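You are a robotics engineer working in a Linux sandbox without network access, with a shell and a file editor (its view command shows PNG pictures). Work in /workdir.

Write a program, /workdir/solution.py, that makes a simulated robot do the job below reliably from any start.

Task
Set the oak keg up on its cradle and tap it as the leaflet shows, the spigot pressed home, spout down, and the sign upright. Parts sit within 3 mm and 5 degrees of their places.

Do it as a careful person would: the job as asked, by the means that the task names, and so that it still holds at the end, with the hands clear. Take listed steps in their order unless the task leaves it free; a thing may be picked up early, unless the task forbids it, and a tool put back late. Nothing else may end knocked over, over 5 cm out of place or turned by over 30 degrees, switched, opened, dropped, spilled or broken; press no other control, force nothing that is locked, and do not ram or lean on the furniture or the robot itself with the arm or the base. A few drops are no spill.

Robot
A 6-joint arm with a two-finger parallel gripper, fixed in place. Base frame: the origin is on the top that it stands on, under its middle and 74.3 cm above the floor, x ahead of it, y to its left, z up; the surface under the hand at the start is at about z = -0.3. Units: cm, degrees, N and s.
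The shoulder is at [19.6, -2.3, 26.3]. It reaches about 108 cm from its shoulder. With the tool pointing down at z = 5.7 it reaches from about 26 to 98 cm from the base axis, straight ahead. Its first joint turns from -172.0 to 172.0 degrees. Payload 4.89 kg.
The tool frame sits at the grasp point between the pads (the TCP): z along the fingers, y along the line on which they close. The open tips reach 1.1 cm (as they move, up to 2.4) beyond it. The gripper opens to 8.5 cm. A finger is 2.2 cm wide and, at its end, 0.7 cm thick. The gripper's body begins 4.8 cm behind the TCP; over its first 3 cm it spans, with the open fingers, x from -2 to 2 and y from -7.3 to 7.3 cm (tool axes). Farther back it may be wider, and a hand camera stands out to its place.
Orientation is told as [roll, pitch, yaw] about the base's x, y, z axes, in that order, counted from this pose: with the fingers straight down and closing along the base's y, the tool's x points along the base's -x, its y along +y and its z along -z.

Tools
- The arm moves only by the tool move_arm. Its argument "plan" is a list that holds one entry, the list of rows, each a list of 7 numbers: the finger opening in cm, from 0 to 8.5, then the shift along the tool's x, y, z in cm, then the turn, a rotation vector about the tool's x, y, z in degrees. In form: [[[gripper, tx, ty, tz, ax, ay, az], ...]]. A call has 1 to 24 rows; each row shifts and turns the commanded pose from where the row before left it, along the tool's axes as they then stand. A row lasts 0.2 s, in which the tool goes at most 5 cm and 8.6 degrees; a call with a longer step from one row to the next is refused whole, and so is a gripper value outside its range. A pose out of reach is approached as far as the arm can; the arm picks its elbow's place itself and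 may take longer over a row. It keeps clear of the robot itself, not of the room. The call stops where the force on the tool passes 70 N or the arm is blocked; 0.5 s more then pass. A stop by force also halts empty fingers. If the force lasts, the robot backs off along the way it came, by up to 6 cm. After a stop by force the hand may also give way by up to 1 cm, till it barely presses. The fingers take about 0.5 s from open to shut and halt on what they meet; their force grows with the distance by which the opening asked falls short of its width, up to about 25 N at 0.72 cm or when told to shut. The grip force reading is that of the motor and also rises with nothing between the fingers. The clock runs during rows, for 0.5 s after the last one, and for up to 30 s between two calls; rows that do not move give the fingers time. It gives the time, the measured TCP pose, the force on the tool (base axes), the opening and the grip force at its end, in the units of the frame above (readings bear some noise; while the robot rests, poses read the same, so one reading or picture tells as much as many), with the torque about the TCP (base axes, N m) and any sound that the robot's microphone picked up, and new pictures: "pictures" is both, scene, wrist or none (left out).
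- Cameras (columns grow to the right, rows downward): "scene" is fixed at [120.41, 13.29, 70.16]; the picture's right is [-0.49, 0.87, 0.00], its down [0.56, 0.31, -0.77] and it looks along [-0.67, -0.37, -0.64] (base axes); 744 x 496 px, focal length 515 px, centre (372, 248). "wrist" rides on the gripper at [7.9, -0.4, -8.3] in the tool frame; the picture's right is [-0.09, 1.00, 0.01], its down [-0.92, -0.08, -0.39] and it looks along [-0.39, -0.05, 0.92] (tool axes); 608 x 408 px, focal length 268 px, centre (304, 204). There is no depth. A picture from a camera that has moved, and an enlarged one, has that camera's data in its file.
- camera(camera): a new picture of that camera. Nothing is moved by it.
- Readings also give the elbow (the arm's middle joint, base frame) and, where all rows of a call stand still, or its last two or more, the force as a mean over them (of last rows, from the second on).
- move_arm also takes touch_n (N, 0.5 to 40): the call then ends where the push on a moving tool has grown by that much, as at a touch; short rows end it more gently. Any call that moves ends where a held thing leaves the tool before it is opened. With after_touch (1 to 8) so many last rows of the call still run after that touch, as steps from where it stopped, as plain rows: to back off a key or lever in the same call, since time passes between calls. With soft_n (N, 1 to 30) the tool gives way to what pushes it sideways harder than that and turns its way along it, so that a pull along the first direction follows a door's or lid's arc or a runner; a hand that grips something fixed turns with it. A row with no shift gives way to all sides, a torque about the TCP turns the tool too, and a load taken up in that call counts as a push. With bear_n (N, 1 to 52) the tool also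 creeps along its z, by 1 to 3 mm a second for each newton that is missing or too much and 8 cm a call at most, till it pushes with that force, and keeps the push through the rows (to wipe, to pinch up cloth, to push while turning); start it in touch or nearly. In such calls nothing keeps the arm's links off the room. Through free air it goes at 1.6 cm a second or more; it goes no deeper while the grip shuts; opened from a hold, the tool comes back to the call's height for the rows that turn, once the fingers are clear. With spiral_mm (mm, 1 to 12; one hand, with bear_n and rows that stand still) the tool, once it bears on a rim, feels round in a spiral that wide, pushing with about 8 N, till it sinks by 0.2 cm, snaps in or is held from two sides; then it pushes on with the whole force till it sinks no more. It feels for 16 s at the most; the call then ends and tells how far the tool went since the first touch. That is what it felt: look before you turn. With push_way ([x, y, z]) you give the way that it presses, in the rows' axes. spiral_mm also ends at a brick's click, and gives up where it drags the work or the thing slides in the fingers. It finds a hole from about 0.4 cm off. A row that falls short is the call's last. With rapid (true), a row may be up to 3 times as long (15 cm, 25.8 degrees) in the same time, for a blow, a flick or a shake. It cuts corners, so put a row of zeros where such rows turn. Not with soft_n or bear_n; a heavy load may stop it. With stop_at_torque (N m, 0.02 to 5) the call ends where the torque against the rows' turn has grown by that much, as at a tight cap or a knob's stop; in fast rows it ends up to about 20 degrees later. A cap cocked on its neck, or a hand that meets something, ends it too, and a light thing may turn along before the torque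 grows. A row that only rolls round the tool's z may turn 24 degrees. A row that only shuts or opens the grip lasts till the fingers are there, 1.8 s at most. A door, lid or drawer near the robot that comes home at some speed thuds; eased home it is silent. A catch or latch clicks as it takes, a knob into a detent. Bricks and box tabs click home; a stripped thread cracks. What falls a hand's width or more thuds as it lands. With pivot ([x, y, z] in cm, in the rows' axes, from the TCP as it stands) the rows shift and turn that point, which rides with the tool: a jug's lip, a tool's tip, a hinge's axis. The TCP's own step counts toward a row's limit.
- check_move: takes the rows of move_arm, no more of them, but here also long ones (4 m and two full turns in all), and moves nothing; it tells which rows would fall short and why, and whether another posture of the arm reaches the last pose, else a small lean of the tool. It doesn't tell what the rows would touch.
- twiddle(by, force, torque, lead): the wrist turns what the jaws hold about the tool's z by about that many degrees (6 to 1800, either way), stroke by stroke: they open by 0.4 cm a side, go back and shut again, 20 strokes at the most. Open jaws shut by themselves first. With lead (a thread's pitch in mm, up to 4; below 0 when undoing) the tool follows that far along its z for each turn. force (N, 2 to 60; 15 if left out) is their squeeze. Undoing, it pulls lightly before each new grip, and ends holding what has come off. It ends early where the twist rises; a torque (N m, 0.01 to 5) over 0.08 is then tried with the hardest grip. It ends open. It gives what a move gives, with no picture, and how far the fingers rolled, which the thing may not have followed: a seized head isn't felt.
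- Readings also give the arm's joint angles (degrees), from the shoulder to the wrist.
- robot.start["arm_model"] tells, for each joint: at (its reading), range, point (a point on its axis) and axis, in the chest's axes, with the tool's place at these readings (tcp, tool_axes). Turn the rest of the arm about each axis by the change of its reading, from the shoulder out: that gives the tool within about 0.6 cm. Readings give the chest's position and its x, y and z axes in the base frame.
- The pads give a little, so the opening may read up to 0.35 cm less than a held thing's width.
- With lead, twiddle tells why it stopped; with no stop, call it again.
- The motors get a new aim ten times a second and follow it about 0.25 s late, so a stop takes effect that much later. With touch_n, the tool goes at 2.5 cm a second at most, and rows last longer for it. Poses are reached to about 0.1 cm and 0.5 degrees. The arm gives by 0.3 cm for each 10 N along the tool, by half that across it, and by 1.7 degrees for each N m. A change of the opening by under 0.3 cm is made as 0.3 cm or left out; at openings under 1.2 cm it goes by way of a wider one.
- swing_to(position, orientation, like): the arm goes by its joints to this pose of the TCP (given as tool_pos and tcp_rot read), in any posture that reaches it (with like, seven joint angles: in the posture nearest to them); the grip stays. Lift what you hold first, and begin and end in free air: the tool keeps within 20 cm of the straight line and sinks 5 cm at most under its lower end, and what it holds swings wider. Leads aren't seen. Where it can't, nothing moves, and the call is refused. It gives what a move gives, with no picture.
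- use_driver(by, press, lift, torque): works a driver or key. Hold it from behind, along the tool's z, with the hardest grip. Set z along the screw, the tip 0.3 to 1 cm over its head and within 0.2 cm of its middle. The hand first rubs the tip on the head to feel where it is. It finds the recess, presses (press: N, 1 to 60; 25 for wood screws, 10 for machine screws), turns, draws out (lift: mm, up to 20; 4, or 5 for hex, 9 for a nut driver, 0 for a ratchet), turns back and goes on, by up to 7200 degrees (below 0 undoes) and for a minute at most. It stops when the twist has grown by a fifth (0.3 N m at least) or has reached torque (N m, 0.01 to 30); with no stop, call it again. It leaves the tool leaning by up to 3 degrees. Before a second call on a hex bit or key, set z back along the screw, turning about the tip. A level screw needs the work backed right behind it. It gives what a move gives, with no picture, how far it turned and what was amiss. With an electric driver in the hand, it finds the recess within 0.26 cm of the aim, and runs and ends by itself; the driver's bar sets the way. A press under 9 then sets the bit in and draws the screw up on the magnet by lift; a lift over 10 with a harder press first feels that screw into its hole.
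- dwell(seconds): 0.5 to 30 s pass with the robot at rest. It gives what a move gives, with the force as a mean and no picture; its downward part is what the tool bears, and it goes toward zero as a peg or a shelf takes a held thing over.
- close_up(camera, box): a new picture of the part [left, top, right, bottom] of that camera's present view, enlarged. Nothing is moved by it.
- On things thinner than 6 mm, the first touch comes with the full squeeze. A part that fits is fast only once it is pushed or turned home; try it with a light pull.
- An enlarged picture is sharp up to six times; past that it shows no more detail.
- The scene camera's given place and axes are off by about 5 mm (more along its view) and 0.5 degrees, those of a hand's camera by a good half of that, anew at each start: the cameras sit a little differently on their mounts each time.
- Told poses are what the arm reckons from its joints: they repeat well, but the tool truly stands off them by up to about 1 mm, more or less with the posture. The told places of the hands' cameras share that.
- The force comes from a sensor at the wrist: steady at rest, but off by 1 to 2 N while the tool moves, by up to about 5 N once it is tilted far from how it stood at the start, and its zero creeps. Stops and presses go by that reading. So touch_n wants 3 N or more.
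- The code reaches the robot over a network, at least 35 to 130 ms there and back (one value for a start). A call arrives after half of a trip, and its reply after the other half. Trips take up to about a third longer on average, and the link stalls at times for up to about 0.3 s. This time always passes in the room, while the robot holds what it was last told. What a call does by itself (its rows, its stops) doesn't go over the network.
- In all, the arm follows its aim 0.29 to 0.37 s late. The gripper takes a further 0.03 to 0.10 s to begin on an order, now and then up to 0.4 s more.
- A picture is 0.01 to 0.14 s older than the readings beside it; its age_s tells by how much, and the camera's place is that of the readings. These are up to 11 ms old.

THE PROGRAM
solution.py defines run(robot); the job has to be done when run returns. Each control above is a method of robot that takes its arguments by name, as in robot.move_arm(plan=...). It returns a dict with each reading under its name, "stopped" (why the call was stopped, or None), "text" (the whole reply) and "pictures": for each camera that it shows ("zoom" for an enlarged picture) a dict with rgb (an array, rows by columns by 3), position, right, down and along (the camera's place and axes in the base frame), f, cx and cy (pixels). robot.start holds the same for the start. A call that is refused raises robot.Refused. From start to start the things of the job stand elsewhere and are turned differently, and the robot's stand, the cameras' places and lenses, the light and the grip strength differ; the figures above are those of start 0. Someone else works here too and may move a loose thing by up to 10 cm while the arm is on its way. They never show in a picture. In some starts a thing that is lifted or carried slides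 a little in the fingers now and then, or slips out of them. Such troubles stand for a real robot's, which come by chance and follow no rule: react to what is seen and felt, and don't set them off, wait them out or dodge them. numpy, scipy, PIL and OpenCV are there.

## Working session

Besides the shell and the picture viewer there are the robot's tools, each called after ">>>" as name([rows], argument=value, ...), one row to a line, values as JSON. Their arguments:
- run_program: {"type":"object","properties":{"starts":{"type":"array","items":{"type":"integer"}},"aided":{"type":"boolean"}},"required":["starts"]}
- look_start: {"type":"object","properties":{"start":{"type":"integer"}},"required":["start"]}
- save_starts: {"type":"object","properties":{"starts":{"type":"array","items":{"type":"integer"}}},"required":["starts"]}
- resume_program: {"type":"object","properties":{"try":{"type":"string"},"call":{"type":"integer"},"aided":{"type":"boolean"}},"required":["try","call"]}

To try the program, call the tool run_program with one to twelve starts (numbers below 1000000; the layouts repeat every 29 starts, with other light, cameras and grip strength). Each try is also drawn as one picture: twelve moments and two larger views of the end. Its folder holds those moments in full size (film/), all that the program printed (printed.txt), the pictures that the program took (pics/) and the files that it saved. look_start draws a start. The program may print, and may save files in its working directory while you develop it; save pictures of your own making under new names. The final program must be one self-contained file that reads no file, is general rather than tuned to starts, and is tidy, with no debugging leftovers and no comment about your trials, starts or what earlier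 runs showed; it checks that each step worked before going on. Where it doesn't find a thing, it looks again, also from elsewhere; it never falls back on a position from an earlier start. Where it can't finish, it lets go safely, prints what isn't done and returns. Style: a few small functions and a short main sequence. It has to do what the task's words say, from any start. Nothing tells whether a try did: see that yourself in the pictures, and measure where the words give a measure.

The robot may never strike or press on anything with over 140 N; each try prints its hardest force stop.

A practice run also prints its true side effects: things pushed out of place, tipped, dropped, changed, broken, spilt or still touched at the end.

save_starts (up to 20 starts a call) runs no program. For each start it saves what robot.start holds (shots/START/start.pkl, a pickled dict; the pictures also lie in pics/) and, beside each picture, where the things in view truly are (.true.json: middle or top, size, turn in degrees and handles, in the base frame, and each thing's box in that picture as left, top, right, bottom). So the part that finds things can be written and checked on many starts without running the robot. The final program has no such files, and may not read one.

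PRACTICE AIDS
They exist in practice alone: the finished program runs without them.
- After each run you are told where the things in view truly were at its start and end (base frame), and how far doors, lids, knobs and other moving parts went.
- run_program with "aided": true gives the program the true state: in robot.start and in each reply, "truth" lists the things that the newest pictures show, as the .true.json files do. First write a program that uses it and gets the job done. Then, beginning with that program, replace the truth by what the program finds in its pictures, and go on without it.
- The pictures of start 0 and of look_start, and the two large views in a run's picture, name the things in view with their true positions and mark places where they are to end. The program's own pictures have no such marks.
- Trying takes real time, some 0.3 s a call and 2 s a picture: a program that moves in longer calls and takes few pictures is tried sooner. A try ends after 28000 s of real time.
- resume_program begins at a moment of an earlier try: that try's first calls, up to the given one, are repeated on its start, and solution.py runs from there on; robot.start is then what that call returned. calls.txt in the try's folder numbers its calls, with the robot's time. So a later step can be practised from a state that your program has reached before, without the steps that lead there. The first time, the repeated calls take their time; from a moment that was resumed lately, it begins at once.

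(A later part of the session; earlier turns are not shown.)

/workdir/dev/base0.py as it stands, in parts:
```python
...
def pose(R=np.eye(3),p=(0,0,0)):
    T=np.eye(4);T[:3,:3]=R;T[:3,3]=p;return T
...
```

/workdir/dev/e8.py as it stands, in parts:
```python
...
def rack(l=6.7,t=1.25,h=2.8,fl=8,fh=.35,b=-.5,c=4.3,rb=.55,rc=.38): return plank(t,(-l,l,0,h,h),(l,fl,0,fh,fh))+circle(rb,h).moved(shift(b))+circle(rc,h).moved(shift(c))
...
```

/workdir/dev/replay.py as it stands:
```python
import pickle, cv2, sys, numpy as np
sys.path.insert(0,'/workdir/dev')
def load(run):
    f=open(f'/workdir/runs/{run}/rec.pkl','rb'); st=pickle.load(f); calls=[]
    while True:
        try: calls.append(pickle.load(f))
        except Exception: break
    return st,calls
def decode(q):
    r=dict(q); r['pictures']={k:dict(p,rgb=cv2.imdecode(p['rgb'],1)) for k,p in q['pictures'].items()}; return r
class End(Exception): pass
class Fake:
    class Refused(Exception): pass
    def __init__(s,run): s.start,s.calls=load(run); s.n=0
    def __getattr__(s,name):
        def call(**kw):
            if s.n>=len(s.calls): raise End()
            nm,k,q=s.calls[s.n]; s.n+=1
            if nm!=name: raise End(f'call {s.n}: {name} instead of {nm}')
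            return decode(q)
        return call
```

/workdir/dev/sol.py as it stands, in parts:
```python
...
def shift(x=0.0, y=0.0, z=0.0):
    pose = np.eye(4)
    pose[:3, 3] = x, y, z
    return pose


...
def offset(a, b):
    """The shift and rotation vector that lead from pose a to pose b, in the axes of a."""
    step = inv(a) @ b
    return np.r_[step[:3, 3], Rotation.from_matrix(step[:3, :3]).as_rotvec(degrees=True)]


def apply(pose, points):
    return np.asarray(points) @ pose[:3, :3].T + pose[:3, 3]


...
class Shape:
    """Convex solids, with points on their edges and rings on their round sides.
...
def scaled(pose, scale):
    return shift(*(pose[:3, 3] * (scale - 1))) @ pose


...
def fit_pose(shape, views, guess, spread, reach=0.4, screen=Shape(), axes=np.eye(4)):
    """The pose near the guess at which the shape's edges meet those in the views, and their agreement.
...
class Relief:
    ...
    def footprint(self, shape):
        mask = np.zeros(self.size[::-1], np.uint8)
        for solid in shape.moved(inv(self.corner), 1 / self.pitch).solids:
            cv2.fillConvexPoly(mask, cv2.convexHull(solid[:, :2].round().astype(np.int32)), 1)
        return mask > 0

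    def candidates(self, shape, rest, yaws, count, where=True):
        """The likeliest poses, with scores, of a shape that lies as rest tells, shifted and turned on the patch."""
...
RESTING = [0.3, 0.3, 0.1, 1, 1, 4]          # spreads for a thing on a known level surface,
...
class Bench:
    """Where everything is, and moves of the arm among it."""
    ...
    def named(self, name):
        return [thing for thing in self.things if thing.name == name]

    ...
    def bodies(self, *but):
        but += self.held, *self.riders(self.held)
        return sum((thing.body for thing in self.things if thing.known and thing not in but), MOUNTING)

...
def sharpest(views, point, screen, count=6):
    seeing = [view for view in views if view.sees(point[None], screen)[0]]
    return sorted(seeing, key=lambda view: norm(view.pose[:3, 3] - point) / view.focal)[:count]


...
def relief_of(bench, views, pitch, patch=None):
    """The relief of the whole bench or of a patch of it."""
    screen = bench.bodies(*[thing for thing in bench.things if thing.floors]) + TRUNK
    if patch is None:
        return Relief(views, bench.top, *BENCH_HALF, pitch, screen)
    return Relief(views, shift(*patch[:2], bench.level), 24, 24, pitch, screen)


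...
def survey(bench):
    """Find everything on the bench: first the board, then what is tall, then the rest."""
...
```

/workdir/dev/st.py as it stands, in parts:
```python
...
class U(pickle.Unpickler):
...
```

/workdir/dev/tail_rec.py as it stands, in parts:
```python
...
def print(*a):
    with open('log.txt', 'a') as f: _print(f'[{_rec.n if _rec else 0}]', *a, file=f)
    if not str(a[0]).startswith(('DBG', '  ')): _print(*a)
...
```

```bash
cd /workdir; ./S 021; W=130 ./L 021_start8 | awk '/==== spigot/{f=1} f' | head -70
```

```text
## 021_start1
keg.84 rac.86 sta.84 rai.88 rai.87 sad.88 sad.92 spi.43 spi.3 dis.94 bun.94 peg.92 sig.91 han.94 spi.18 spi.33 spi.95 | hold min 0.73
262:rail spiral 293:rail spiral 323:saddle 353:saddle 385:dish 415:keg 444:spigot <snap> pull -0.17 pull -0.17 489:handle J 534:bung 584:peg 640:sign final sign [0.16 0.19 1.21] True 
  695 The keg is set up and tapped. 
  695 real 875 s, robot 730 s, cpu 129
## 021_start10
keg.84 rac.85 sta.85 rai.88 rai.91 sad.91 sad.94 spi.33 dis.94 bun.94 peg.91 sig.67 han.96 spi.53 spi.4 spi.95 spi.85 rai.93 dis.88 dis.76 han.25 han.29 han.02 han.0 han.15 han.36 | hold min 0.68
255:rail 
  266 STOP stopped in row 13: the held thing left the tool; the commanded po 
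  266 the rail has slipped out 297:rail 324:rail spiral 357:rail spiral 389:saddle 419:saddle 447:saddle 475:dish 
  486 STOP stopped in row 15: the held thing left the tool; the commanded po 
  486 the dish has slipped out 517:dish 551:dish spiral 584:keg 613:spigot <snap> pull -0.53 pull -0.19 660:handle 704:bung 756:spigot[0.5 0.62 2.56] 
  764 the fingers did not get the spigot 772:bung[0.26 0.38 4.3] 788:peg J 850:handle[1. 2.04 35.72] 
  854 the handle is not where it was 
  952 real 1279 s, robot 1044 s, cpu 220
## 021_start2
keg.86 rac.85 sta.81 rai.9 rai.88 sad.93 sad.94 spi.96 dis.94 bun.92 peg.9 sig.91 han.91 | hold min 0.71
158:rail 188:rail 219:saddle 248:saddle 277:dish 309:dish[0.16 0.38 5.02] 338:keg 366:spigot <snap> pull -0.39 pull -0.06 411:handle 455:bung 506:peg 562:sign spiral final keg [0.16 0.18 0.16] True final spigot [0.17 0.19 0.7] True final sign [0.2 0.21 0.5] True 
  621 The keg is set up and tapped. 
  621 real 793 s, robot 678 s, cpu 99
## 021_start8
keg.79 rac.87 sta.86 rai.86 rai.88 sad.9 sad.91 spi.41 dis.88 bun.93 peg.92 sig.68 han.59 han.92 spi.95 | hold min 0.77
213:rail 243:rail spiral 273:saddle 303:saddle spiral 334:dish 362:keg 390:spigot <snap> pull -0.09 pull -0.09 
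  431 it found no way there; nothing moved final saddle [0.16 0.2 0.31] True final bung [55.83 55.84 0.7] True final peg [97.51 97.53 0.64] True final sign [38.47 38.53 1.29] True final handle [39.17 40.04 48.94] True 
  431 Not fitted: spigot, handle, bung, peg, sign 
  431 real 604 s, robot 434 s, cpu 151
[390] ==== spigot [28. 28.1 3.44]
[393] neighbour handle 0.38
[394] before spigot [-0.04 -0. 0.01 0.16 0.1 -0.05] 0.92 lean 3 cost 15 5
[396] grip 2.36 2.37 [-0.38 -0.23 0.45] None
[399] hold [-0.05 -0.02 0.05 0.11 -0.26 0.3] 0.81 0.84
[408] hold [-0.05 -0.02 0.05 0.14 0.15 -0.09] 0.84 0.84
[408] base [0. 0. 0. -0. 0. -0.] 0.0
[409] over [-0.03 -2.59 0.04 0.38 -0.1 -0.12] [-0.3 -0.6 0.4]
[411] hold [0.07 -0.02 -0.04 -0.1 0.05 0.02] 0.86 0.86
[411] base [-0.12 0.02 0.01 -0. -0. -0.] 0.53
[412] over [0.01 -2.17 -0.01 0.28 -0.05 -0.09] [-0.2 -1.1 0.6]
[414] step [-0.03 -1.94 -0.03] [-0.7 0.2 -0.4] 
[415] step [0.03 -1.76 -0.02] [-0.7 0.3 -0.6] 
[416] step [0. -1.52 -0.04] [-0.5 0.5 -0.5] 
[417] step [0.04 -1.36 0.04] [-1.3 0.6 -0.5] 
[418] step [0.01 -1.14 0.02] [-0.9 0.2 -0.2] 
[419] step [-0.04 -0.99 0.] [-0.8 0. -0.3] 
[420] step [0.04 -0.8 0.] [-0.7 0.2 -0.4] 
[421] step [0. -0.59 -0.01] [-0.6 0.1 0.2] 
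[422] step [0.06 -0.39 -0.02] [-1.1 0. -0.] 
[423] step [0.01 -0.18 -0.03] [-1.1 -0.8 0.1] 
[424] SOUND heard: snap
[424] step [0.02 0.01 -0.] [-1.6 -2.7 0.5] 
[424] pull -0.09448600271433702
[425] pull -0.09748997702309325
[428] seen keg [0. 0. 0. -0. 0. -0.] 0.0
[428] seen spigot [-0. -0. 0. 0. 0. 0.] 0.0
[428] inspected spigot [-0.07 -0.09 0.02 0.18 0.05 0.11]
[431] it found no way there; nothing moved
[431] final rail [0.07 0.09 0.35] True
[431] final rail [0.08 0.09 0.49] True
[431] final saddle [0.12 0.15 0.3] True
[431] final saddle [0.16 0.2 0.31] True
[431] final dish [0.12 0.13 0.31] True
[431] final bung [55.83 55.84 0.7] True
[431] final peg [97.51 97.53 0.64] True
[431] final sign [38.47 38.53 1.29] True
[431] final handle [39.17 40.04 48.94] True
[431] Not fitted: spigot, handle, bung, peg, sign
[431] real 604 s, robot 434 s, cpu 151
```

View /workdir/runs/021_start8/film.png

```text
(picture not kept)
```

```bash
cd /workdir && cat > dev/calls.py <<'E'
# calls.py run n0 n1 [thing...]: calls with readings and truth changes
from st import *
run=sorted(glob.glob(f'/workdir/runs/{sys.argv[1]}'))[-1].split('/')[-1]
st,calls=load(run); last={}; base=int(__import__('os').environ.get('B',0))
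for n,(nm,kw,r) in enumerate(calls,1+base):
    show=int(sys.argv[2])<=n<=int(sys.argv[3])
    if show and nm not in('camera','close_up') and not __import__('os').environ.get('Q'):
        if nm=='check_move':
            if 'every' not in r['text']: print(n,nm,r['text'][:200])
        else: print(n,nm,len(kw.get('plan',[[]])[0]),{k:v for k,v in kw.items() if k not in('plan','position','orientation','like','push_way')},np.delete(r['joint angles'],2).round(),r['tool_pos'],'F',r['wrist_force'],'w',r['width'],(r['stopped'] or '')[:60],r.get('heard',''))
    T=r.get('truth') or []
    T=T if isinstance(T,list) else sum([v['things'] if isinstance(v,dict) else v for v in T.values()],[])
    for t in T:
        if any(w in t['name'] for w in sys.argv[4:]):
            s=f"{t['centre']} yaw {t['yaw']} tilt {t['tilt']}"; L=last.setdefault(t['name'],[])
            if s not in L[-(2 if 'cradle' in t['name'] else 1):]:
                L.append(s)
                if show: print('    ',n,t['name'],s)
E
./P dev/calls.py 021_start8 423 432 'oak keg' 'wooden spigot'; tail -5 runs/021_start8/calls.txt | cut -c1-200; W=150 ./L 021_start10 | awk '/==== spigot/{f=1} f' | grep -v register | cut -c1-120
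```

```text
423 move_arm 8 {} [-69.   9. 143. -28. -90. 106.] [24.07, -9.16, 9.49] F [-1.6, 0.1, 0.6] w 2.36  
     423 wooden spigot [26.2, -8.9, 7.1] yaw -84.0 tilt 90
424 move_arm 8 {} [-68.   9. 143. -28. -90. 106.] [24.26, -9.14, 9.52] F [-2.8, 0.5, 0.6] w 2.36  snap
     424 small oak keg [35.2, -7.9, 11.7] yaw -84.0 tilt 90
     424 wooden spigot [26.4, -8.8, 7.2] yaw -84.0 tilt 90
425 move_arm 7 {} [-68.   9. 143. -28. -90. 106.] [24.26, -9.14, 9.52] F [-0.7, -0.1, 0.5] w 2.36  
426 move_arm 7 {} [-68.   9. 143. -28. -90. 106.] [24.15, -9.18, 9.53] F [2.2, 1.5, 1.1] w 2.36  
     426 small oak keg [35.1, -7.9, 11.7] yaw -84.0 tilt 90
     426 wooden spigot [26.3, -8.9, 7.2] yaw -84.0 tilt 90
427 move_arm 1 {} [-68.   9. 143. -28. -90. 106.] [24.1, -9.19, 9.53] F [-0.2, -0.2, 0.2] w 4.37  
428 move_arm 4 {} [-68.   0. 140. -40. -90. 106.] [24.1, -9.14, 14.52] F [-0.2, 0.2, 0.0] w 4.37  
430 move_arm 24 {} [-86.  -7.  93. -17. -29.  34.] [43.63, -40.86, 59.01] F [3.6, 0.6, 1.4] w 4.37  
     430 small oak keg [37.2, -8.6, 12.5] yaw -66.0 tilt 82
     430 wooden spigot [28.5, -12.4, 9.3] yaw -66.0 tilt 82
431 move_arm 7 {} [-92.  -9.  77.  -9.  -8.  10.] [42.15, -36.64, 74.18] F [3.9, 0.0, 2.1] w 4.37  
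427 725.1 s move_arm
428 726.7 s move_arm
429 756.8 s check_move
430 762.4 s move_arm
431 764.6 s move_arm
[613] ==== spigot [27.63 27.72 3.35]
[616] neighbour peg 0.8
[617] before spigot [-0.07 0.09 0.02 0.15 0.05 -0.03] 0.94 lean 3 cost 15 5
[619] grip 2.24 2.26 [-0.58 -0.78 1.16] None
[622] hold [-0.04 -0.01 0.04 0.01 -0.2 0.01] 0.8 0.86
[627] hold [-0.02 -0.08 -0.04 -2.94 0.15 0.14] 0.87 0.88
[627] base [-0.14 0.18 0.04 0. 0. 0.] 0.71
[628] over [-0.03 -2.44 0.06 -0.13 0.19 -0.02] [-0.2 -0.8 0.8]
[630] hold [0.01 0.05 -0.01 -0.1 0.21 -0.01] 0.84 0.86
[630] base [-0.12 0.16 0.07 -0. -0. -0.] 0.58
[633] over [-0.05 -2.1 -0.02 0.17 0.1 -0.04] [-0.4 -0.8 0.6]
[635] step [-0.02 -1.86 -0.03] [-0.1 0.2 -0.5] 
[636] step [0.02 -1.68 -0.03] [-0.1 0.2 -0.3] 
[637] step [-0.04 -1.47 0.03] [-0.2 -0.1 0.3] 
[638] step [-0.02 -1.23 0.03] [-0.2 0.1 -0.1] 
[639] step [-0.01 -1.09 0.03] [0.1 0.1 0.] 
[640] step [0.02 -0.84 0.02] [-0.2 -0. -0.2] 
[641] step [-0.02 -0.68 0.02] [0. 0. -0.4] 
[642] step [-0.04 -0.46 0.04] [0.2 0.1 -0.2] 
[643] step [-0.05 -0.31 0.04] [0.3 -1.1 -0.] 
[644] step [-0. -0.12 0.03] [-0.1 -2.3 -0.7] 
[645] step [-0.03 0.09 0.02] [0.2 -3.1 -0.1] 
[646] SOUND heard: snap
[646] step [-0.03 0.24 -0.03] [-0.3 -4.2 -0.2] 
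[646] pull -0.5337280366493421
[647] pull -0.19876542346326304
[660] seen keg [-0.05 -0.06 0.08 -0.07 -0.16 0.05] 0.86
[660] seen spigot [0.12 -0.02 -0.06 -0.09 0. 0.01] 0.9
[660] inspected spigot [0.01 -0.1 -0.04 0.15 -0.03 0.01]
[660] ==== handle [35.28 36.3 78.83]
[664] before handle [-0.04 0.03 0.01 -0.04 -0.11 -0.08] 0.9 lean 1 cost 20 19
[666] grip 3.17 3.2 [-0.33 -0.86 1.06] None
[669] hold [-0.04 0.05 -0.02 0.67 0.02 0.03] 0.88 0.85
[674] hold [0. 0.01 -0.51 -0.29 0.22 0.05] 0.82 0.87
[674] base [-0.06 -0.05 0.04 -0. -0.01 -0.01] 0.43
[675] over [-0.09 0.05 2.4 0.03 0.2 0.44] [-0.3 -0.4 0.5]
[677] hold [0.01 -0.02 -0.06 -1.06 -0.08 -0.06] 0.79 0.76
[677] base [-0.05 -0.06 0.03 -0. -0. -0.02] 0.24
[679] over [0.01 0.02 2. -0.22 0.13 -0.19] [-0.3 -0.4 0.7]
[681] step [0.01 0.02 1.78] [-0.2 -0.3 -0.8] 
[682] step [0.01 0.02 1.58] [-0.4 -0.3 -0.2] 
[683] step [0.01 0.02 1.36] [-0.7 0.1 -0.3] 
[684] step [-0.01 0.02 1.15] [-0.6 0.2 -0.2] 
[685] step [0.01 0.03 0.94] [-0.1 0.2 -0.2] 
[686] step [-0.01 0.02 0.75] [-0. -0. -0.3] 
[687] step [-0.01 0. 0.56] [-0. 0.1 -0.4] 
[688] step [-0. 0.02 0.37] [-0.3 -0. -0.1] 
[689] step [-0. 0.02 0.15] [-0.3 0.1 0.] 
[690] step [0.01 0.03 0.04] [-0.4 -0. 2.6] 
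[704] seen spigot [-0.02 0.02 -0.04 0.14 0.97 0.02] 0.74
[704] seen keg [0.04 -0.01 -0.08 -0.13 0. -0.] 0.74
[704] seen handle [0.01 -0.11 0.09 0.02 -0.37 -0.24] 0.9
[704] inspected handle [0.05 0. 0.2 -0.06 0.73 -0.47]
[704] ==== bung [42.85 42.86 0.44]
[709] before bung [0.02 0.01 0.01 0.07 0.19 -0.09] 0.9 lean 10 cost 19 8
[711] grip 2.81 2.82 [0. -0.86 0.72] None
[714] hold [-0.04 0.03 -0.05 0.28 0.87 -0.] 0.83 0.82
[719] hold [0.03 0.04 0. 0.38 0.22 -0.01] 0.78 0.8
[719] base [-0.03 -0.12 0.04 0.02 0.04 0.06] 0.76
[720] over [-0.07 -0.02 1.64 -0.22 -0.18 0.01] [-0.1 -0.8 0.4]
[722] hold [-0.03 -0.01 -0.04 0.14 0.25 -0.01] 0.82 0.83
[722] base [-0.03 -0.08 0.01 0.35 0.13 0.01] 0.7
[724] over [0.01 0.05 1.22 0.2 -0.22 -0.01] [0.2 -0.2 0.6]
[726] step [0.01 0.05 1.] [0.2 0.3 0.4] 
[727] step [-0.01 0.03 0.79] [0. 0.3 0.3] 
[728] step [0.01 0.05 0.7] [-0.2 0.4 2.8] 
[729] step [-0.02 0.04 0.57] [-0.1 0.2 4.7] 
[730] step [-0.03 0.05 0.54] [0.8 -0.2 7.7] 
[731] step [-0.03 0.09 0.38] [0.7 -0.8 10.1] 
[732] step [-0.01 0.05 0.28] [-0.2 0.9 11.6] 
[733] step [-0.03 0.08 0.11] [-1.1 0.6 12.6] 
[734] step [-0.06 0.09 -0.09] [-1.2 0.9 12.7] 
[735] step [-0.07 0.11 -0.13] [0.7 -2.8 17.4] 
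[736] step [-0.07 0.11 -0.13] [-0.8 -0.2 19.9] 
[737] step [-0.07 0.11 -0.14] [-0.5 -0.8 24.6] 
[738] step [-0.07 0.11 -0.14] [0.1 -1.9 29.4] 
[739] step [-0.07 0.09 -0.15] [1.4 -0.4 33.8] 
[756] seen handle [-0. -0.14 0.02 -3.07 0.21 0.1] 0.78
[756] seen spigot [-0.07 -0.06 0.37 1.69 0.3 -0.58] 0.58
[756] seen keg [-0.03 0.01 -0.03 0.2 -0.41 -0.08] 0.85
[756] seen bung [-0.06 0.03 0.27 -0.71 -4.03 -3.5] 0.93
[756] inspected bung [-0.03 0.14 0.17 -0.44 -4.27 -0.02]
[756] ==== spigot [0.5 0.62 2.56]
[760] before spigot [0.03 0.1 -0.01 -0. -0.01 0.43] 0.53 lean 12 cost 19 1
[762] grip 3.17 2.26 [0.23 -0.24 0.91] None
[764] the fingers did not get the spigot
[772] seen spigot [0.17 0.05 -0.35 -2.28 -0.05 0.72] 0.78
[772] ==== bung [0.26 0.38 4.3]
[788] seen keg [-0.01 0.04 0.03 0.1 0.38 0.48] 0.83
[788] seen bung [-0.05 0. -0.07 0.04 1.44 -1.41] 0.92
[788] ==== peg [22.23 22.28 2.72]
[792] before peg [0.05 -0.08 0. -0.6 -0.01 -0.09] 0.87 lean 10 cost 19 0
[794] grip 1.32 1.32 [-0.3 -0.61 1.18] None
[797] hold [0.05 0.04 0.02 -0.21 -0.5 -0.] 0.7 0.81
[802] hold [-0.02 -0.03 0.03 -0.09 -0.57 -0.] 0.81 0.79
[802] base [0.09 -0.05 0.01 -0.02 0. -0.] 0.85
[803] over [0.02 -0.08 2.26 -0.07 -0.11 0.01] [-0.1 -0.5 1.1]
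[805] hold [0.01 0.04 0.01 -0.03 0.23 0.] 0.8 0.8
[805] base [0.12 -0.05 0.02 -0.01 0. -0.] 0.86
[806] over [-0.07 -0.04 1.84 -0.1 0.13 0.] [-0.1 -0.5 0.4]
[808] step [-0.07 -0.03 1.63] [0.1 -0.2 -0.2] 
[809] step [-0.06 0.03 1.41] [-0.1 -0.5 -0.3] 
[810] step [-0.05 0.02 1.37] [0.6 0.2 4.] JAM
[811] step [-0.01 -0. 1.25] [0.1 -0.2 2.] 
[812] step [-0. -0.02 1.18] [0.2 0.1 3.3] 
[813] step [0. 0.05 0.99] [0.6 0.8 4.4] 
[814] step [0.02 0.02 0.85] [0.4 0.2 7.] 
[815] step [0.05 0.06 0.72] [0.2 -0. 7.7] 
[816] step [0.03 0.02 0.56] [0.6 0.5 8.3] 
[817] step [0.02 0.06 0.39] [0.7 -0.9 8.2] 
[818] step [0.01 0.01 0.13] [0.3 -0.5 7.8] 
[819] step [0.02 0.01 0.08] [-0.8 0.1 10.2] 
[820] step [0.01 0.02 -0.03] [0.3 0.4 13.8] 
[821] step [-0. 0.01 -0.06] [0.6 1.4 17.9] 
[822] step [-0.01 0. -0.06] [1.9 2.8 23.4] 
[823] step [-0.03 0.02 -0.08] [1.7 1.3 27.6] 
[842] seen bung [-0. 0.03 -0.02 0.15 0.88 1.79] 0.88
[842] seen handle [-0.89 1.28 1.1 30.32 21.28 -4.93] 0.64
[842] seen spigot [-0.03 0.01 0.16 1.61 0. 0.53] 0.41
[842] seen keg [0.03 -0.02 0. -0.02 -0.14 -0.1] 0.85
[842] seen peg [-0.04 -0.12 0.11 -0.24 -0.39 0.04] 0.86
[842] inspected peg [0.03 -0. 0.08 -0.07 -0.27 -0.]
[850] seen spigot [0.03 0.02 -0.04 0.59 -0.09 0.38] 0.78
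[850] ==== handle [1. 2.04 35.72]
[854] before handle [-0.08 -0.13 3.6 -3.26 3.28 9.77] 0.76 lean 22 cost 38 9
[854] the handle is not where it was
[862] seen handle [-0.12 -0.65 -0.38 -9.08 -0.35 -8.43] 0.43
[887] found handle [0.15 0.13 0.05 0.04] 0.25 [62.97 2.34 2.41] 18.4
[887] found handle [0.15 0.13 0.05 0.04] 0.29 [62.81 2.52 2.11] 22.1
[933] found handle [0.13 0.11 0.09 0.08] 0.02 [9.25 25.81 1.64] 1.5
[939] found handle [0.13 0.11 0.09 0.08] 0.0 [10.26 18.13 1.64] 4.0
[945] found handle [0.13 0.11 0.09 0.08] 0.15 [7.85 28.41 1.71] 6.8
[952] found handle [0.13 0.11 0.09 0.08] 0.36 [86.25 -17.55 0.61] 11.9
[952] real 1279 s, robot 1044 s, cpu 220
```

```bash
cd /workdir && Q=1 ./P dev/calls.py 021_start10 724 830 'bung' 'oak keg' | tail -12; Q=1 ./P dev/calls.py 021_start10 255 390 'rail' | tail -22;  W=150 ./L 021_start10 | awk '/==== rail/{f=1} /==== saddle/{exit} f' | grep -v register | cut -c1-110 | head -40; W=150 ./L 021_start2 | awk '/==== dish/{f=1} /==== keg/{exit} f' | grep -v register | cut -c1-110; Q=1 ./P dev/calls.py 021_start2 290 340 'dish'
```

```text
     730 wooden bung [59.8, -7.6, 18.6] yaw 55.0 tilt 1
     731 wooden bung [59.9, -7.6, 18.5] yaw 55.0 tilt 1
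     732 wooden bung [59.8, -7.6, 18.4] yaw 55.0 tilt 1
     733 wooden bung [59.9, -7.6, 18.4] yaw 53.0 tilt 2
     734 wooden bung [59.9, -7.6, 18.3] yaw 50.0 tilt 4
     735 wooden bung [59.9, -7.6, 18.2] yaw 50.0 tilt 4
     740 small oak keg [59.8, -7.5, 11.0] yaw -40.0 tilt 90
     741 small oak keg [59.8, -7.6, 11.0] yaw -40.0 tilt 90
     772 wooden bung [59.9, -7.6, 18.2] yaw 51.0 tilt 4
     776 wooden bung [60.0, -7.6, 18.1] yaw 50.0 tilt 3
     777 wooden bung [59.9, -7.6, 18.1] yaw 50.0 tilt 3
     809 wooden bung [59.9, -7.6, 18.1] yaw 50.0 tilt 2
     340 cradle rail [56.7, -4.8, 3.9] yaw 49.0 tilt 1
     341 cradle rail [98.5, -7.7, 1.6] yaw 5.0 tilt 0
     342 cradle rail [56.7, -4.8, 3.9] yaw 49.0 tilt 0
     343 cradle rail [56.6, -4.8, 3.4] yaw 49.0 tilt 0
     344 cradle rail [98.5, -7.7, 1.6] yaw 5.0 tilt 0
     344 cradle rail [56.7, -4.8, 3.1] yaw 49.0 tilt 1
     346 cradle rail [56.6, -4.8, 2.3] yaw 49.0 tilt 1
     347 cradle rail [98.5, -7.7, 1.6] yaw 5.0 tilt 0
     348 cradle rail [56.6, -4.8, 2.3] yaw 49.0 tilt 0
     363 cradle rail [98.6, -7.6, 1.6] yaw 5.0 tilt 0
     364 cradle rail [98.5, -7.6, 4.8] yaw 5.0 tilt 0
     364 cradle rail [56.6, -4.8, 2.3] yaw 49.0 tilt 0
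     368 cradle rail [63.1, -10.3, 5.1] yaw 50.0 tilt 1
     370 cradle rail [63.1, -10.3, 5.2] yaw 50.0 tilt 1
     370 cradle rail [56.6, -4.8, 2.3] yaw 49.0 tilt 0
     371 cradle rail [63.1, -10.3, 3.7] yaw 49.0 tilt 0
     374 cradle rail [63.1, -10.3, 3.3] yaw 49.0 tilt 0
     374 cradle rail [56.6, -4.8, 2.3] yaw 49.0 tilt 0
     375 cradle rail [63.1, -10.3, 3.4] yaw 49.0 tilt 0
     376 cradle rail [63.1, -10.3, 3.1] yaw 49.0 tilt 0
     376 cradle rail [56.6, -4.8, 2.3] yaw 49.0 tilt 0
     378 cradle rail [63.0, -10.3, 2.3] yaw 50.0 tilt 0
[255] ==== rail [37.61 47.68 83.33]
[259] before rail [0.01 0.04 0.02 0.11 -0.13 0.02] 0.89 lean 0 cost 15 0
[261] grip 1.32 1.32 [0.17 -0.01 0.92] None
[264] hold [0. 0.08 -0.01 0.24 0.19 -0.02] 0.84 0.81
[266] STOP stopped in row 13: the held thing left the tool; the commanded pose is now the measured one
[266] the rail has slipped out
[274] seen rail [-0.14 0.27 0.25 3.15 -0.7 -0.28] 0.12
[297] found rail [0.43 0.09 0.07 0.06] 0.93 [70.7 -18.68 0.4] 90.4
[297] ==== rail [19.83 24.07 91.1]
[300] neighbour spigot 0.64
[300] neighbour peg 0.74
[300] neighbour handle 0.57
[301] before rail [0.07 0.05 -0. -0.06 -0.07 0.32] 0.86 lean 60 cost 160 20
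[303] grip 3.76 3.76 [2.97 1.88 1.49] None
[306] hold [0.07 0.04 -0.04 0.25 -0.06 -0.12] 0.83 0.83
[311] hold [0.81 0.04 -0.02 -0.15 0.11 -1.27] 0.83 0.85
[311] base [0. -0. 0. 0. 0. -0.] 0.0
[312] over [-0.7 0. -0.04 0.21 -0.08 0.04] [1.1 0.5 0.5]
[314] hold [-0.02 0. -0. 0.12 0.02 -0.03] 0.83 0.85
[314] base [0. -0. 0. 0. 0. -0.] 0.0
[315] over [-0.26 0. -0.04 -0.17 -0.06 0.01] [1.3 1. 0.5]
[316] down [-0.03 -0.01 -0.05 -0.17 -0.06 0.01] [1.5 0.8 1.1]
[324] seen rail [0.08 0.02 0.01 -0.31 -0.04 0.04] 0.92
[324] inspected rail [0.05 0.01 -0.04 -0.48 -0.11 0.05]
[324] ==== rail [44.93 52.47 119.63]
[329] before rail [0.05 -0.01 -0.08 0.91 0.21 0.33] 0.81 lean 80 cost 19 0
[331] grip 1.32 1.32 [2.76 0.69 -1.73] None
[334] hold [0.08 0.03 -0.06 -0.21 -0.48 -0.03] 0.71 0.74
[339] hold [-0.12 0.02 0.06 0.65 0.45 0.03] 0.82 0.79
[339] base [-0.03 -0. 0.04 0.07 -0.05 -0.] 0.78
[340] over [0.02 -0.08 1.41 -0.18 -0.06 0.09] [0.6 -0.2 0.5]
[342] hold [0. 0.05 0.15 0.05 -0.11 -0.01] 0.83 0.79
[342] base [-0.05 -0. 0.05 0.08 -0.06 -0.] 0.79
[343] over [0.04 -0.04 1. -0.13 -0.16 0.08] [0.1 -0.2 0.1]
[344] down [0.04 -0.07 0.7 -0.23 -0.06 0.06] [0.6 -0.3 1.2]
[345] down [0.05 -0.08 0.7 -0.23 -0.06 0.06] [0.4 -0.3 1.8]
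[346] STOP stopped in row 2: it sank and bears again, or is held from two sides; the commanded pose is now the
[346] spiral [0.01 0.03 -0.06 -0.92 -0.06 0.05] [0.74 -0.25 7.34]
[357] seen rail [-0.01 -0.12 -0.07 0.64 0.4 -0.15] 0.8
[357] inspected rail [-0. -0.04 -0.08 -0.33 0.26 -0.11]
[277] ==== dish [44.98 44.98 0.23]
[282] before dish [-0.07 -0.06 -0. -0.19 0.18 0.93] 0.91 lean 0 cost 15 0
[284] grip 4.6 4.66 [-0.37 0.26 1.22] None
[287] hold [-0.02 -0.01 0.09 0.17 -0.02 -0.] 0.84 0.91
[293] hold [0. -0.01 0. -0.09 -0.28 -0.] 0.81 0.91
[293] base [-0.07 0.01 -0.02 -0. -0.01 -0.08] 0.57
[294] over [-0.04 0.01 1.41 -0.28 -0.03 0.] [-0.2 1. 0.6]
[296] hold [0.05 0.02 -0. 0.13 -0.14 -0.] 0.82 0.91
[296] base [-0.04 0.01 0.04 0.01 0.02 0.1] 0.47
[297] over [-0.06 -0.01 1.04 -0.01 -0.17 -0.] [0. 0.5 0.]
[298] down [0.02 0.02 0.17 -0.02 -0.27 -0.] [-1. -1.1 -0.3]
[299] down [0.03 -0. 0.12 -0.01 -0.17 -0.] [-0.6 -0.4 -0.1]
[309] seen dish [-0.21 0. -0.03 -1.41 4.98 -2.46] 0.93
[309] inspected dish [-0.18 -0.03 0.13 -1.55 4.77 0.06]
[309] ==== dish [0.16 0.38 5.02]
[312] neighbour bung 0.69
[312] neighbour peg 0.73
[313] before dish [0.04 -0.02 0.01 -0.01 -0.19 0.17] 0.89 lean 5 cost 19 8
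[315] grip 4.64 4.66 [-0.46 0.44 1.13] None
[318] hold [0.03 0. 0.05 -0.14 -0.17 -0.] 0.86 0.91
[323] hold [0.1 -0.01 -0.06 0.07 -0.46 -0.] 0.86 0.9
[323] base [-0.01 0.01 0.02 -0.01 -0.01 0.02] 0.63
[324] over [-0.01 -0.08 1.55 -0.23 -0.11 0.04] [0.1 0.8 0.7]
[326] hold [-0.05 0.01 -0.03 -0.04 0.12 0.01] 0.83 0.91
[326] base [-0.01 -0.02 0.01 -0.01 -0. -0.] 0.56
[327] over [-0.02 -0.04 1.12 -0.27 0.02 0.] [0. 0.4 1.1]
[328] down [0.03 -0.02 -0.09 -0.27 0.02 0.] [-0.1 0.2 1.3]
[338] seen dish [-0.1 -0.03 0.03 0.32 -0.07 -0.37] 0.93
[338] inspected dish [-0.09 -0.04 -0.05 0.05 -0.04 0.]
     290 copper drip dish [51.3, -21.9, 8.8] yaw -172.0 tilt 1
     291 copper drip dish [51.3, -21.9, 3.9] yaw -172.0 tilt 0
     294 copper drip dish [51.3, -21.9, 2.4] yaw -172.0 tilt 0
     297 copper drip dish [51.4, -21.8, 2.1] yaw -172.0 tilt 0
     298 copper drip dish [51.4, -21.9, 1.2] yaw -170.0 tilt 4
     299 copper drip dish [51.3, -21.9, 1.1] yaw -170.0 tilt 5
     316 copper drip dish [51.3, -21.9, 4.4] yaw -170.0 tilt 5
     320 copper drip dish [51.4, -22.1, 18.9] yaw -20.0 tilt 6
     321 copper drip dish [51.3, -22.1, 3.9] yaw 9.0 tilt 0
     322 copper drip dish [51.3, -22.0, 3.9] yaw 9.0 tilt 0
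     324 copper drip dish [51.2, -22.1, 2.5] yaw 9.0 tilt 1
     327 copper drip dish [51.2, -22.1, 2.2] yaw 9.0 tilt 1
     328 copper drip dish [51.2, -22.0, 1.0] yaw 9.0 tilt 0
```

```bash
cd /workdir && cat > dev/to_spigot.py <<'E'
# replay a survey up to the first search for a thing; save bench and views
from st import *
import sol
run,name=sys.argv[1:3]
class Stop(Exception): pass
_find=sol.find
def find(bench,thing,relief,rests):
    if thing.name==name:
        bench.arm.robot=None
        for v in relief.views: v.__dict__.pop('gradient',None)
        for t in bench.things: t.views=[]
        pickle.dump((bench,relief.views),open(f'/workdir/tmp/{run}_{name}.pkl','wb')); raise Stop
    return _find(bench,thing,relief,rests)
sol.find=find; sol.print=lambda *a:None
try: sol.survey(Bench(Fake(run)))
except Stop: print('ok')
E
(./P dev/to_spigot.py 021_start1 spigot &) ; ./P dev/to_spigot.py 021_start10 spigot; sleep 5; cat > tmp/q.py <<'E'
from st import *
for run in '021_start1','021_start10':
    b,views=U(open(f'/workdir/tmp/{run}_spigot.pkl','rb')).load(); th=b.things[-1]; rack=b.named('rack')[0]
    true=rack.pose@scaled(shift(-5.5,0,4),b.scale); rel=relief_of(b,views,0.2)
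    print(offset(b.top,rack.pose), th.rests[0][2,3]+rack.floors[0],4*b.scale)
    step=min(15, np.degrees(2.2 * rel.pitch / th.shape.radius))
    for z,where in (rack.floors[0],rel.footprint(rack.body)),(0,True):
        for sc,p in rel.candidates(th.shape,shift(z=z)@th.rests[0],np.arange(0,360,step),6,where): print(round(sc,2),offset(true,p).round(1))
    print(fit_pose(th.shape,sharpest(views,apply(true,th.shape.middle),Shape()),true,RESTING,0.4,b.bodies(th))[1])
E
./P tmp/q.py
```

```text
ok
ok
[22.02 11.02  0.03  0.37 -0.01 -0.01] 3.9161000389554195 3.9656709255244755
0.29 [  0.    0.   -0.1  -0.3  -0.3 -85.4]
0.26 [ 0.1  0.2 -0.1 -0.3  0.3 95.5]
0.21 [  6.   -0.1  -0.1  -0.3  -0.3 -91.4]
0.2 [  7.   -0.1  -0.1  -0.3  -0.3 -97.3]
0.19 [  0.1   2.6  -0.1  -0.    0.6 173.1]
0.19 [  4.8  -0.3  -0.1  -0.3  -0.3 -97.3]
0.28 [  5.2  -0.1  -1.2  -0.3  -0.3 -91.4]
0.26 [ 0.   0.2 -1.2 -0.4  0.   0. ]
0.26 [11.7 -0.4 -1.2 -0.3  0.3 89.6]
0.24 [24.7 -2.2 -1.2 -0.3  0.3 89.6]
0.23 [11.5  2.3 -1.2 -0.3  0.3 83.6]
0.23 [25.7 -2.2 -1.2 -0.3  0.3 95.5]
0.8377161513606365
[22.07 11.09  0.02  0.56  0.11  0.08] 3.71304720446968 3.7600478019946126
0.27 [ -0.    0.1  -0.1  -0.4  -0.5 -89.3]
0.22 [ 0.   0.1 -0.1 -0.5  0.3 88.1]
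0.2 [ 9.6  0.1 -0.1 -0.5  0.3 88.1]
0.19 [  -0.2    2.4   -0.1    0.1   -0.9 -171.2]
0.17 [11.2  0.1 -0.1 -0.5  0.3 88.1]
0.17 [  2.4   0.1  -0.1  -0.4  -0.5 -89.3]
0.27 [-0.1  0.2 -1.2 -0.6 -0.1  6.2]
0.23 [ 18.8  -2.3  -1.1  -0.4  -0.5 -89.3]
0.23 [ 9.6  0.1 -1.1 -0.5  0.3 88.1]
0.21 [ -0.    2.7  -1.2  -0.3  -0.6 -95.6]
0.21 [ -0.    0.1  -1.2  -0.4  -0.5 -89.3]
0.21 [ 5.4 -0.1 -1.1 -0.5  0.3 88.1]
0.6600000129708947
```

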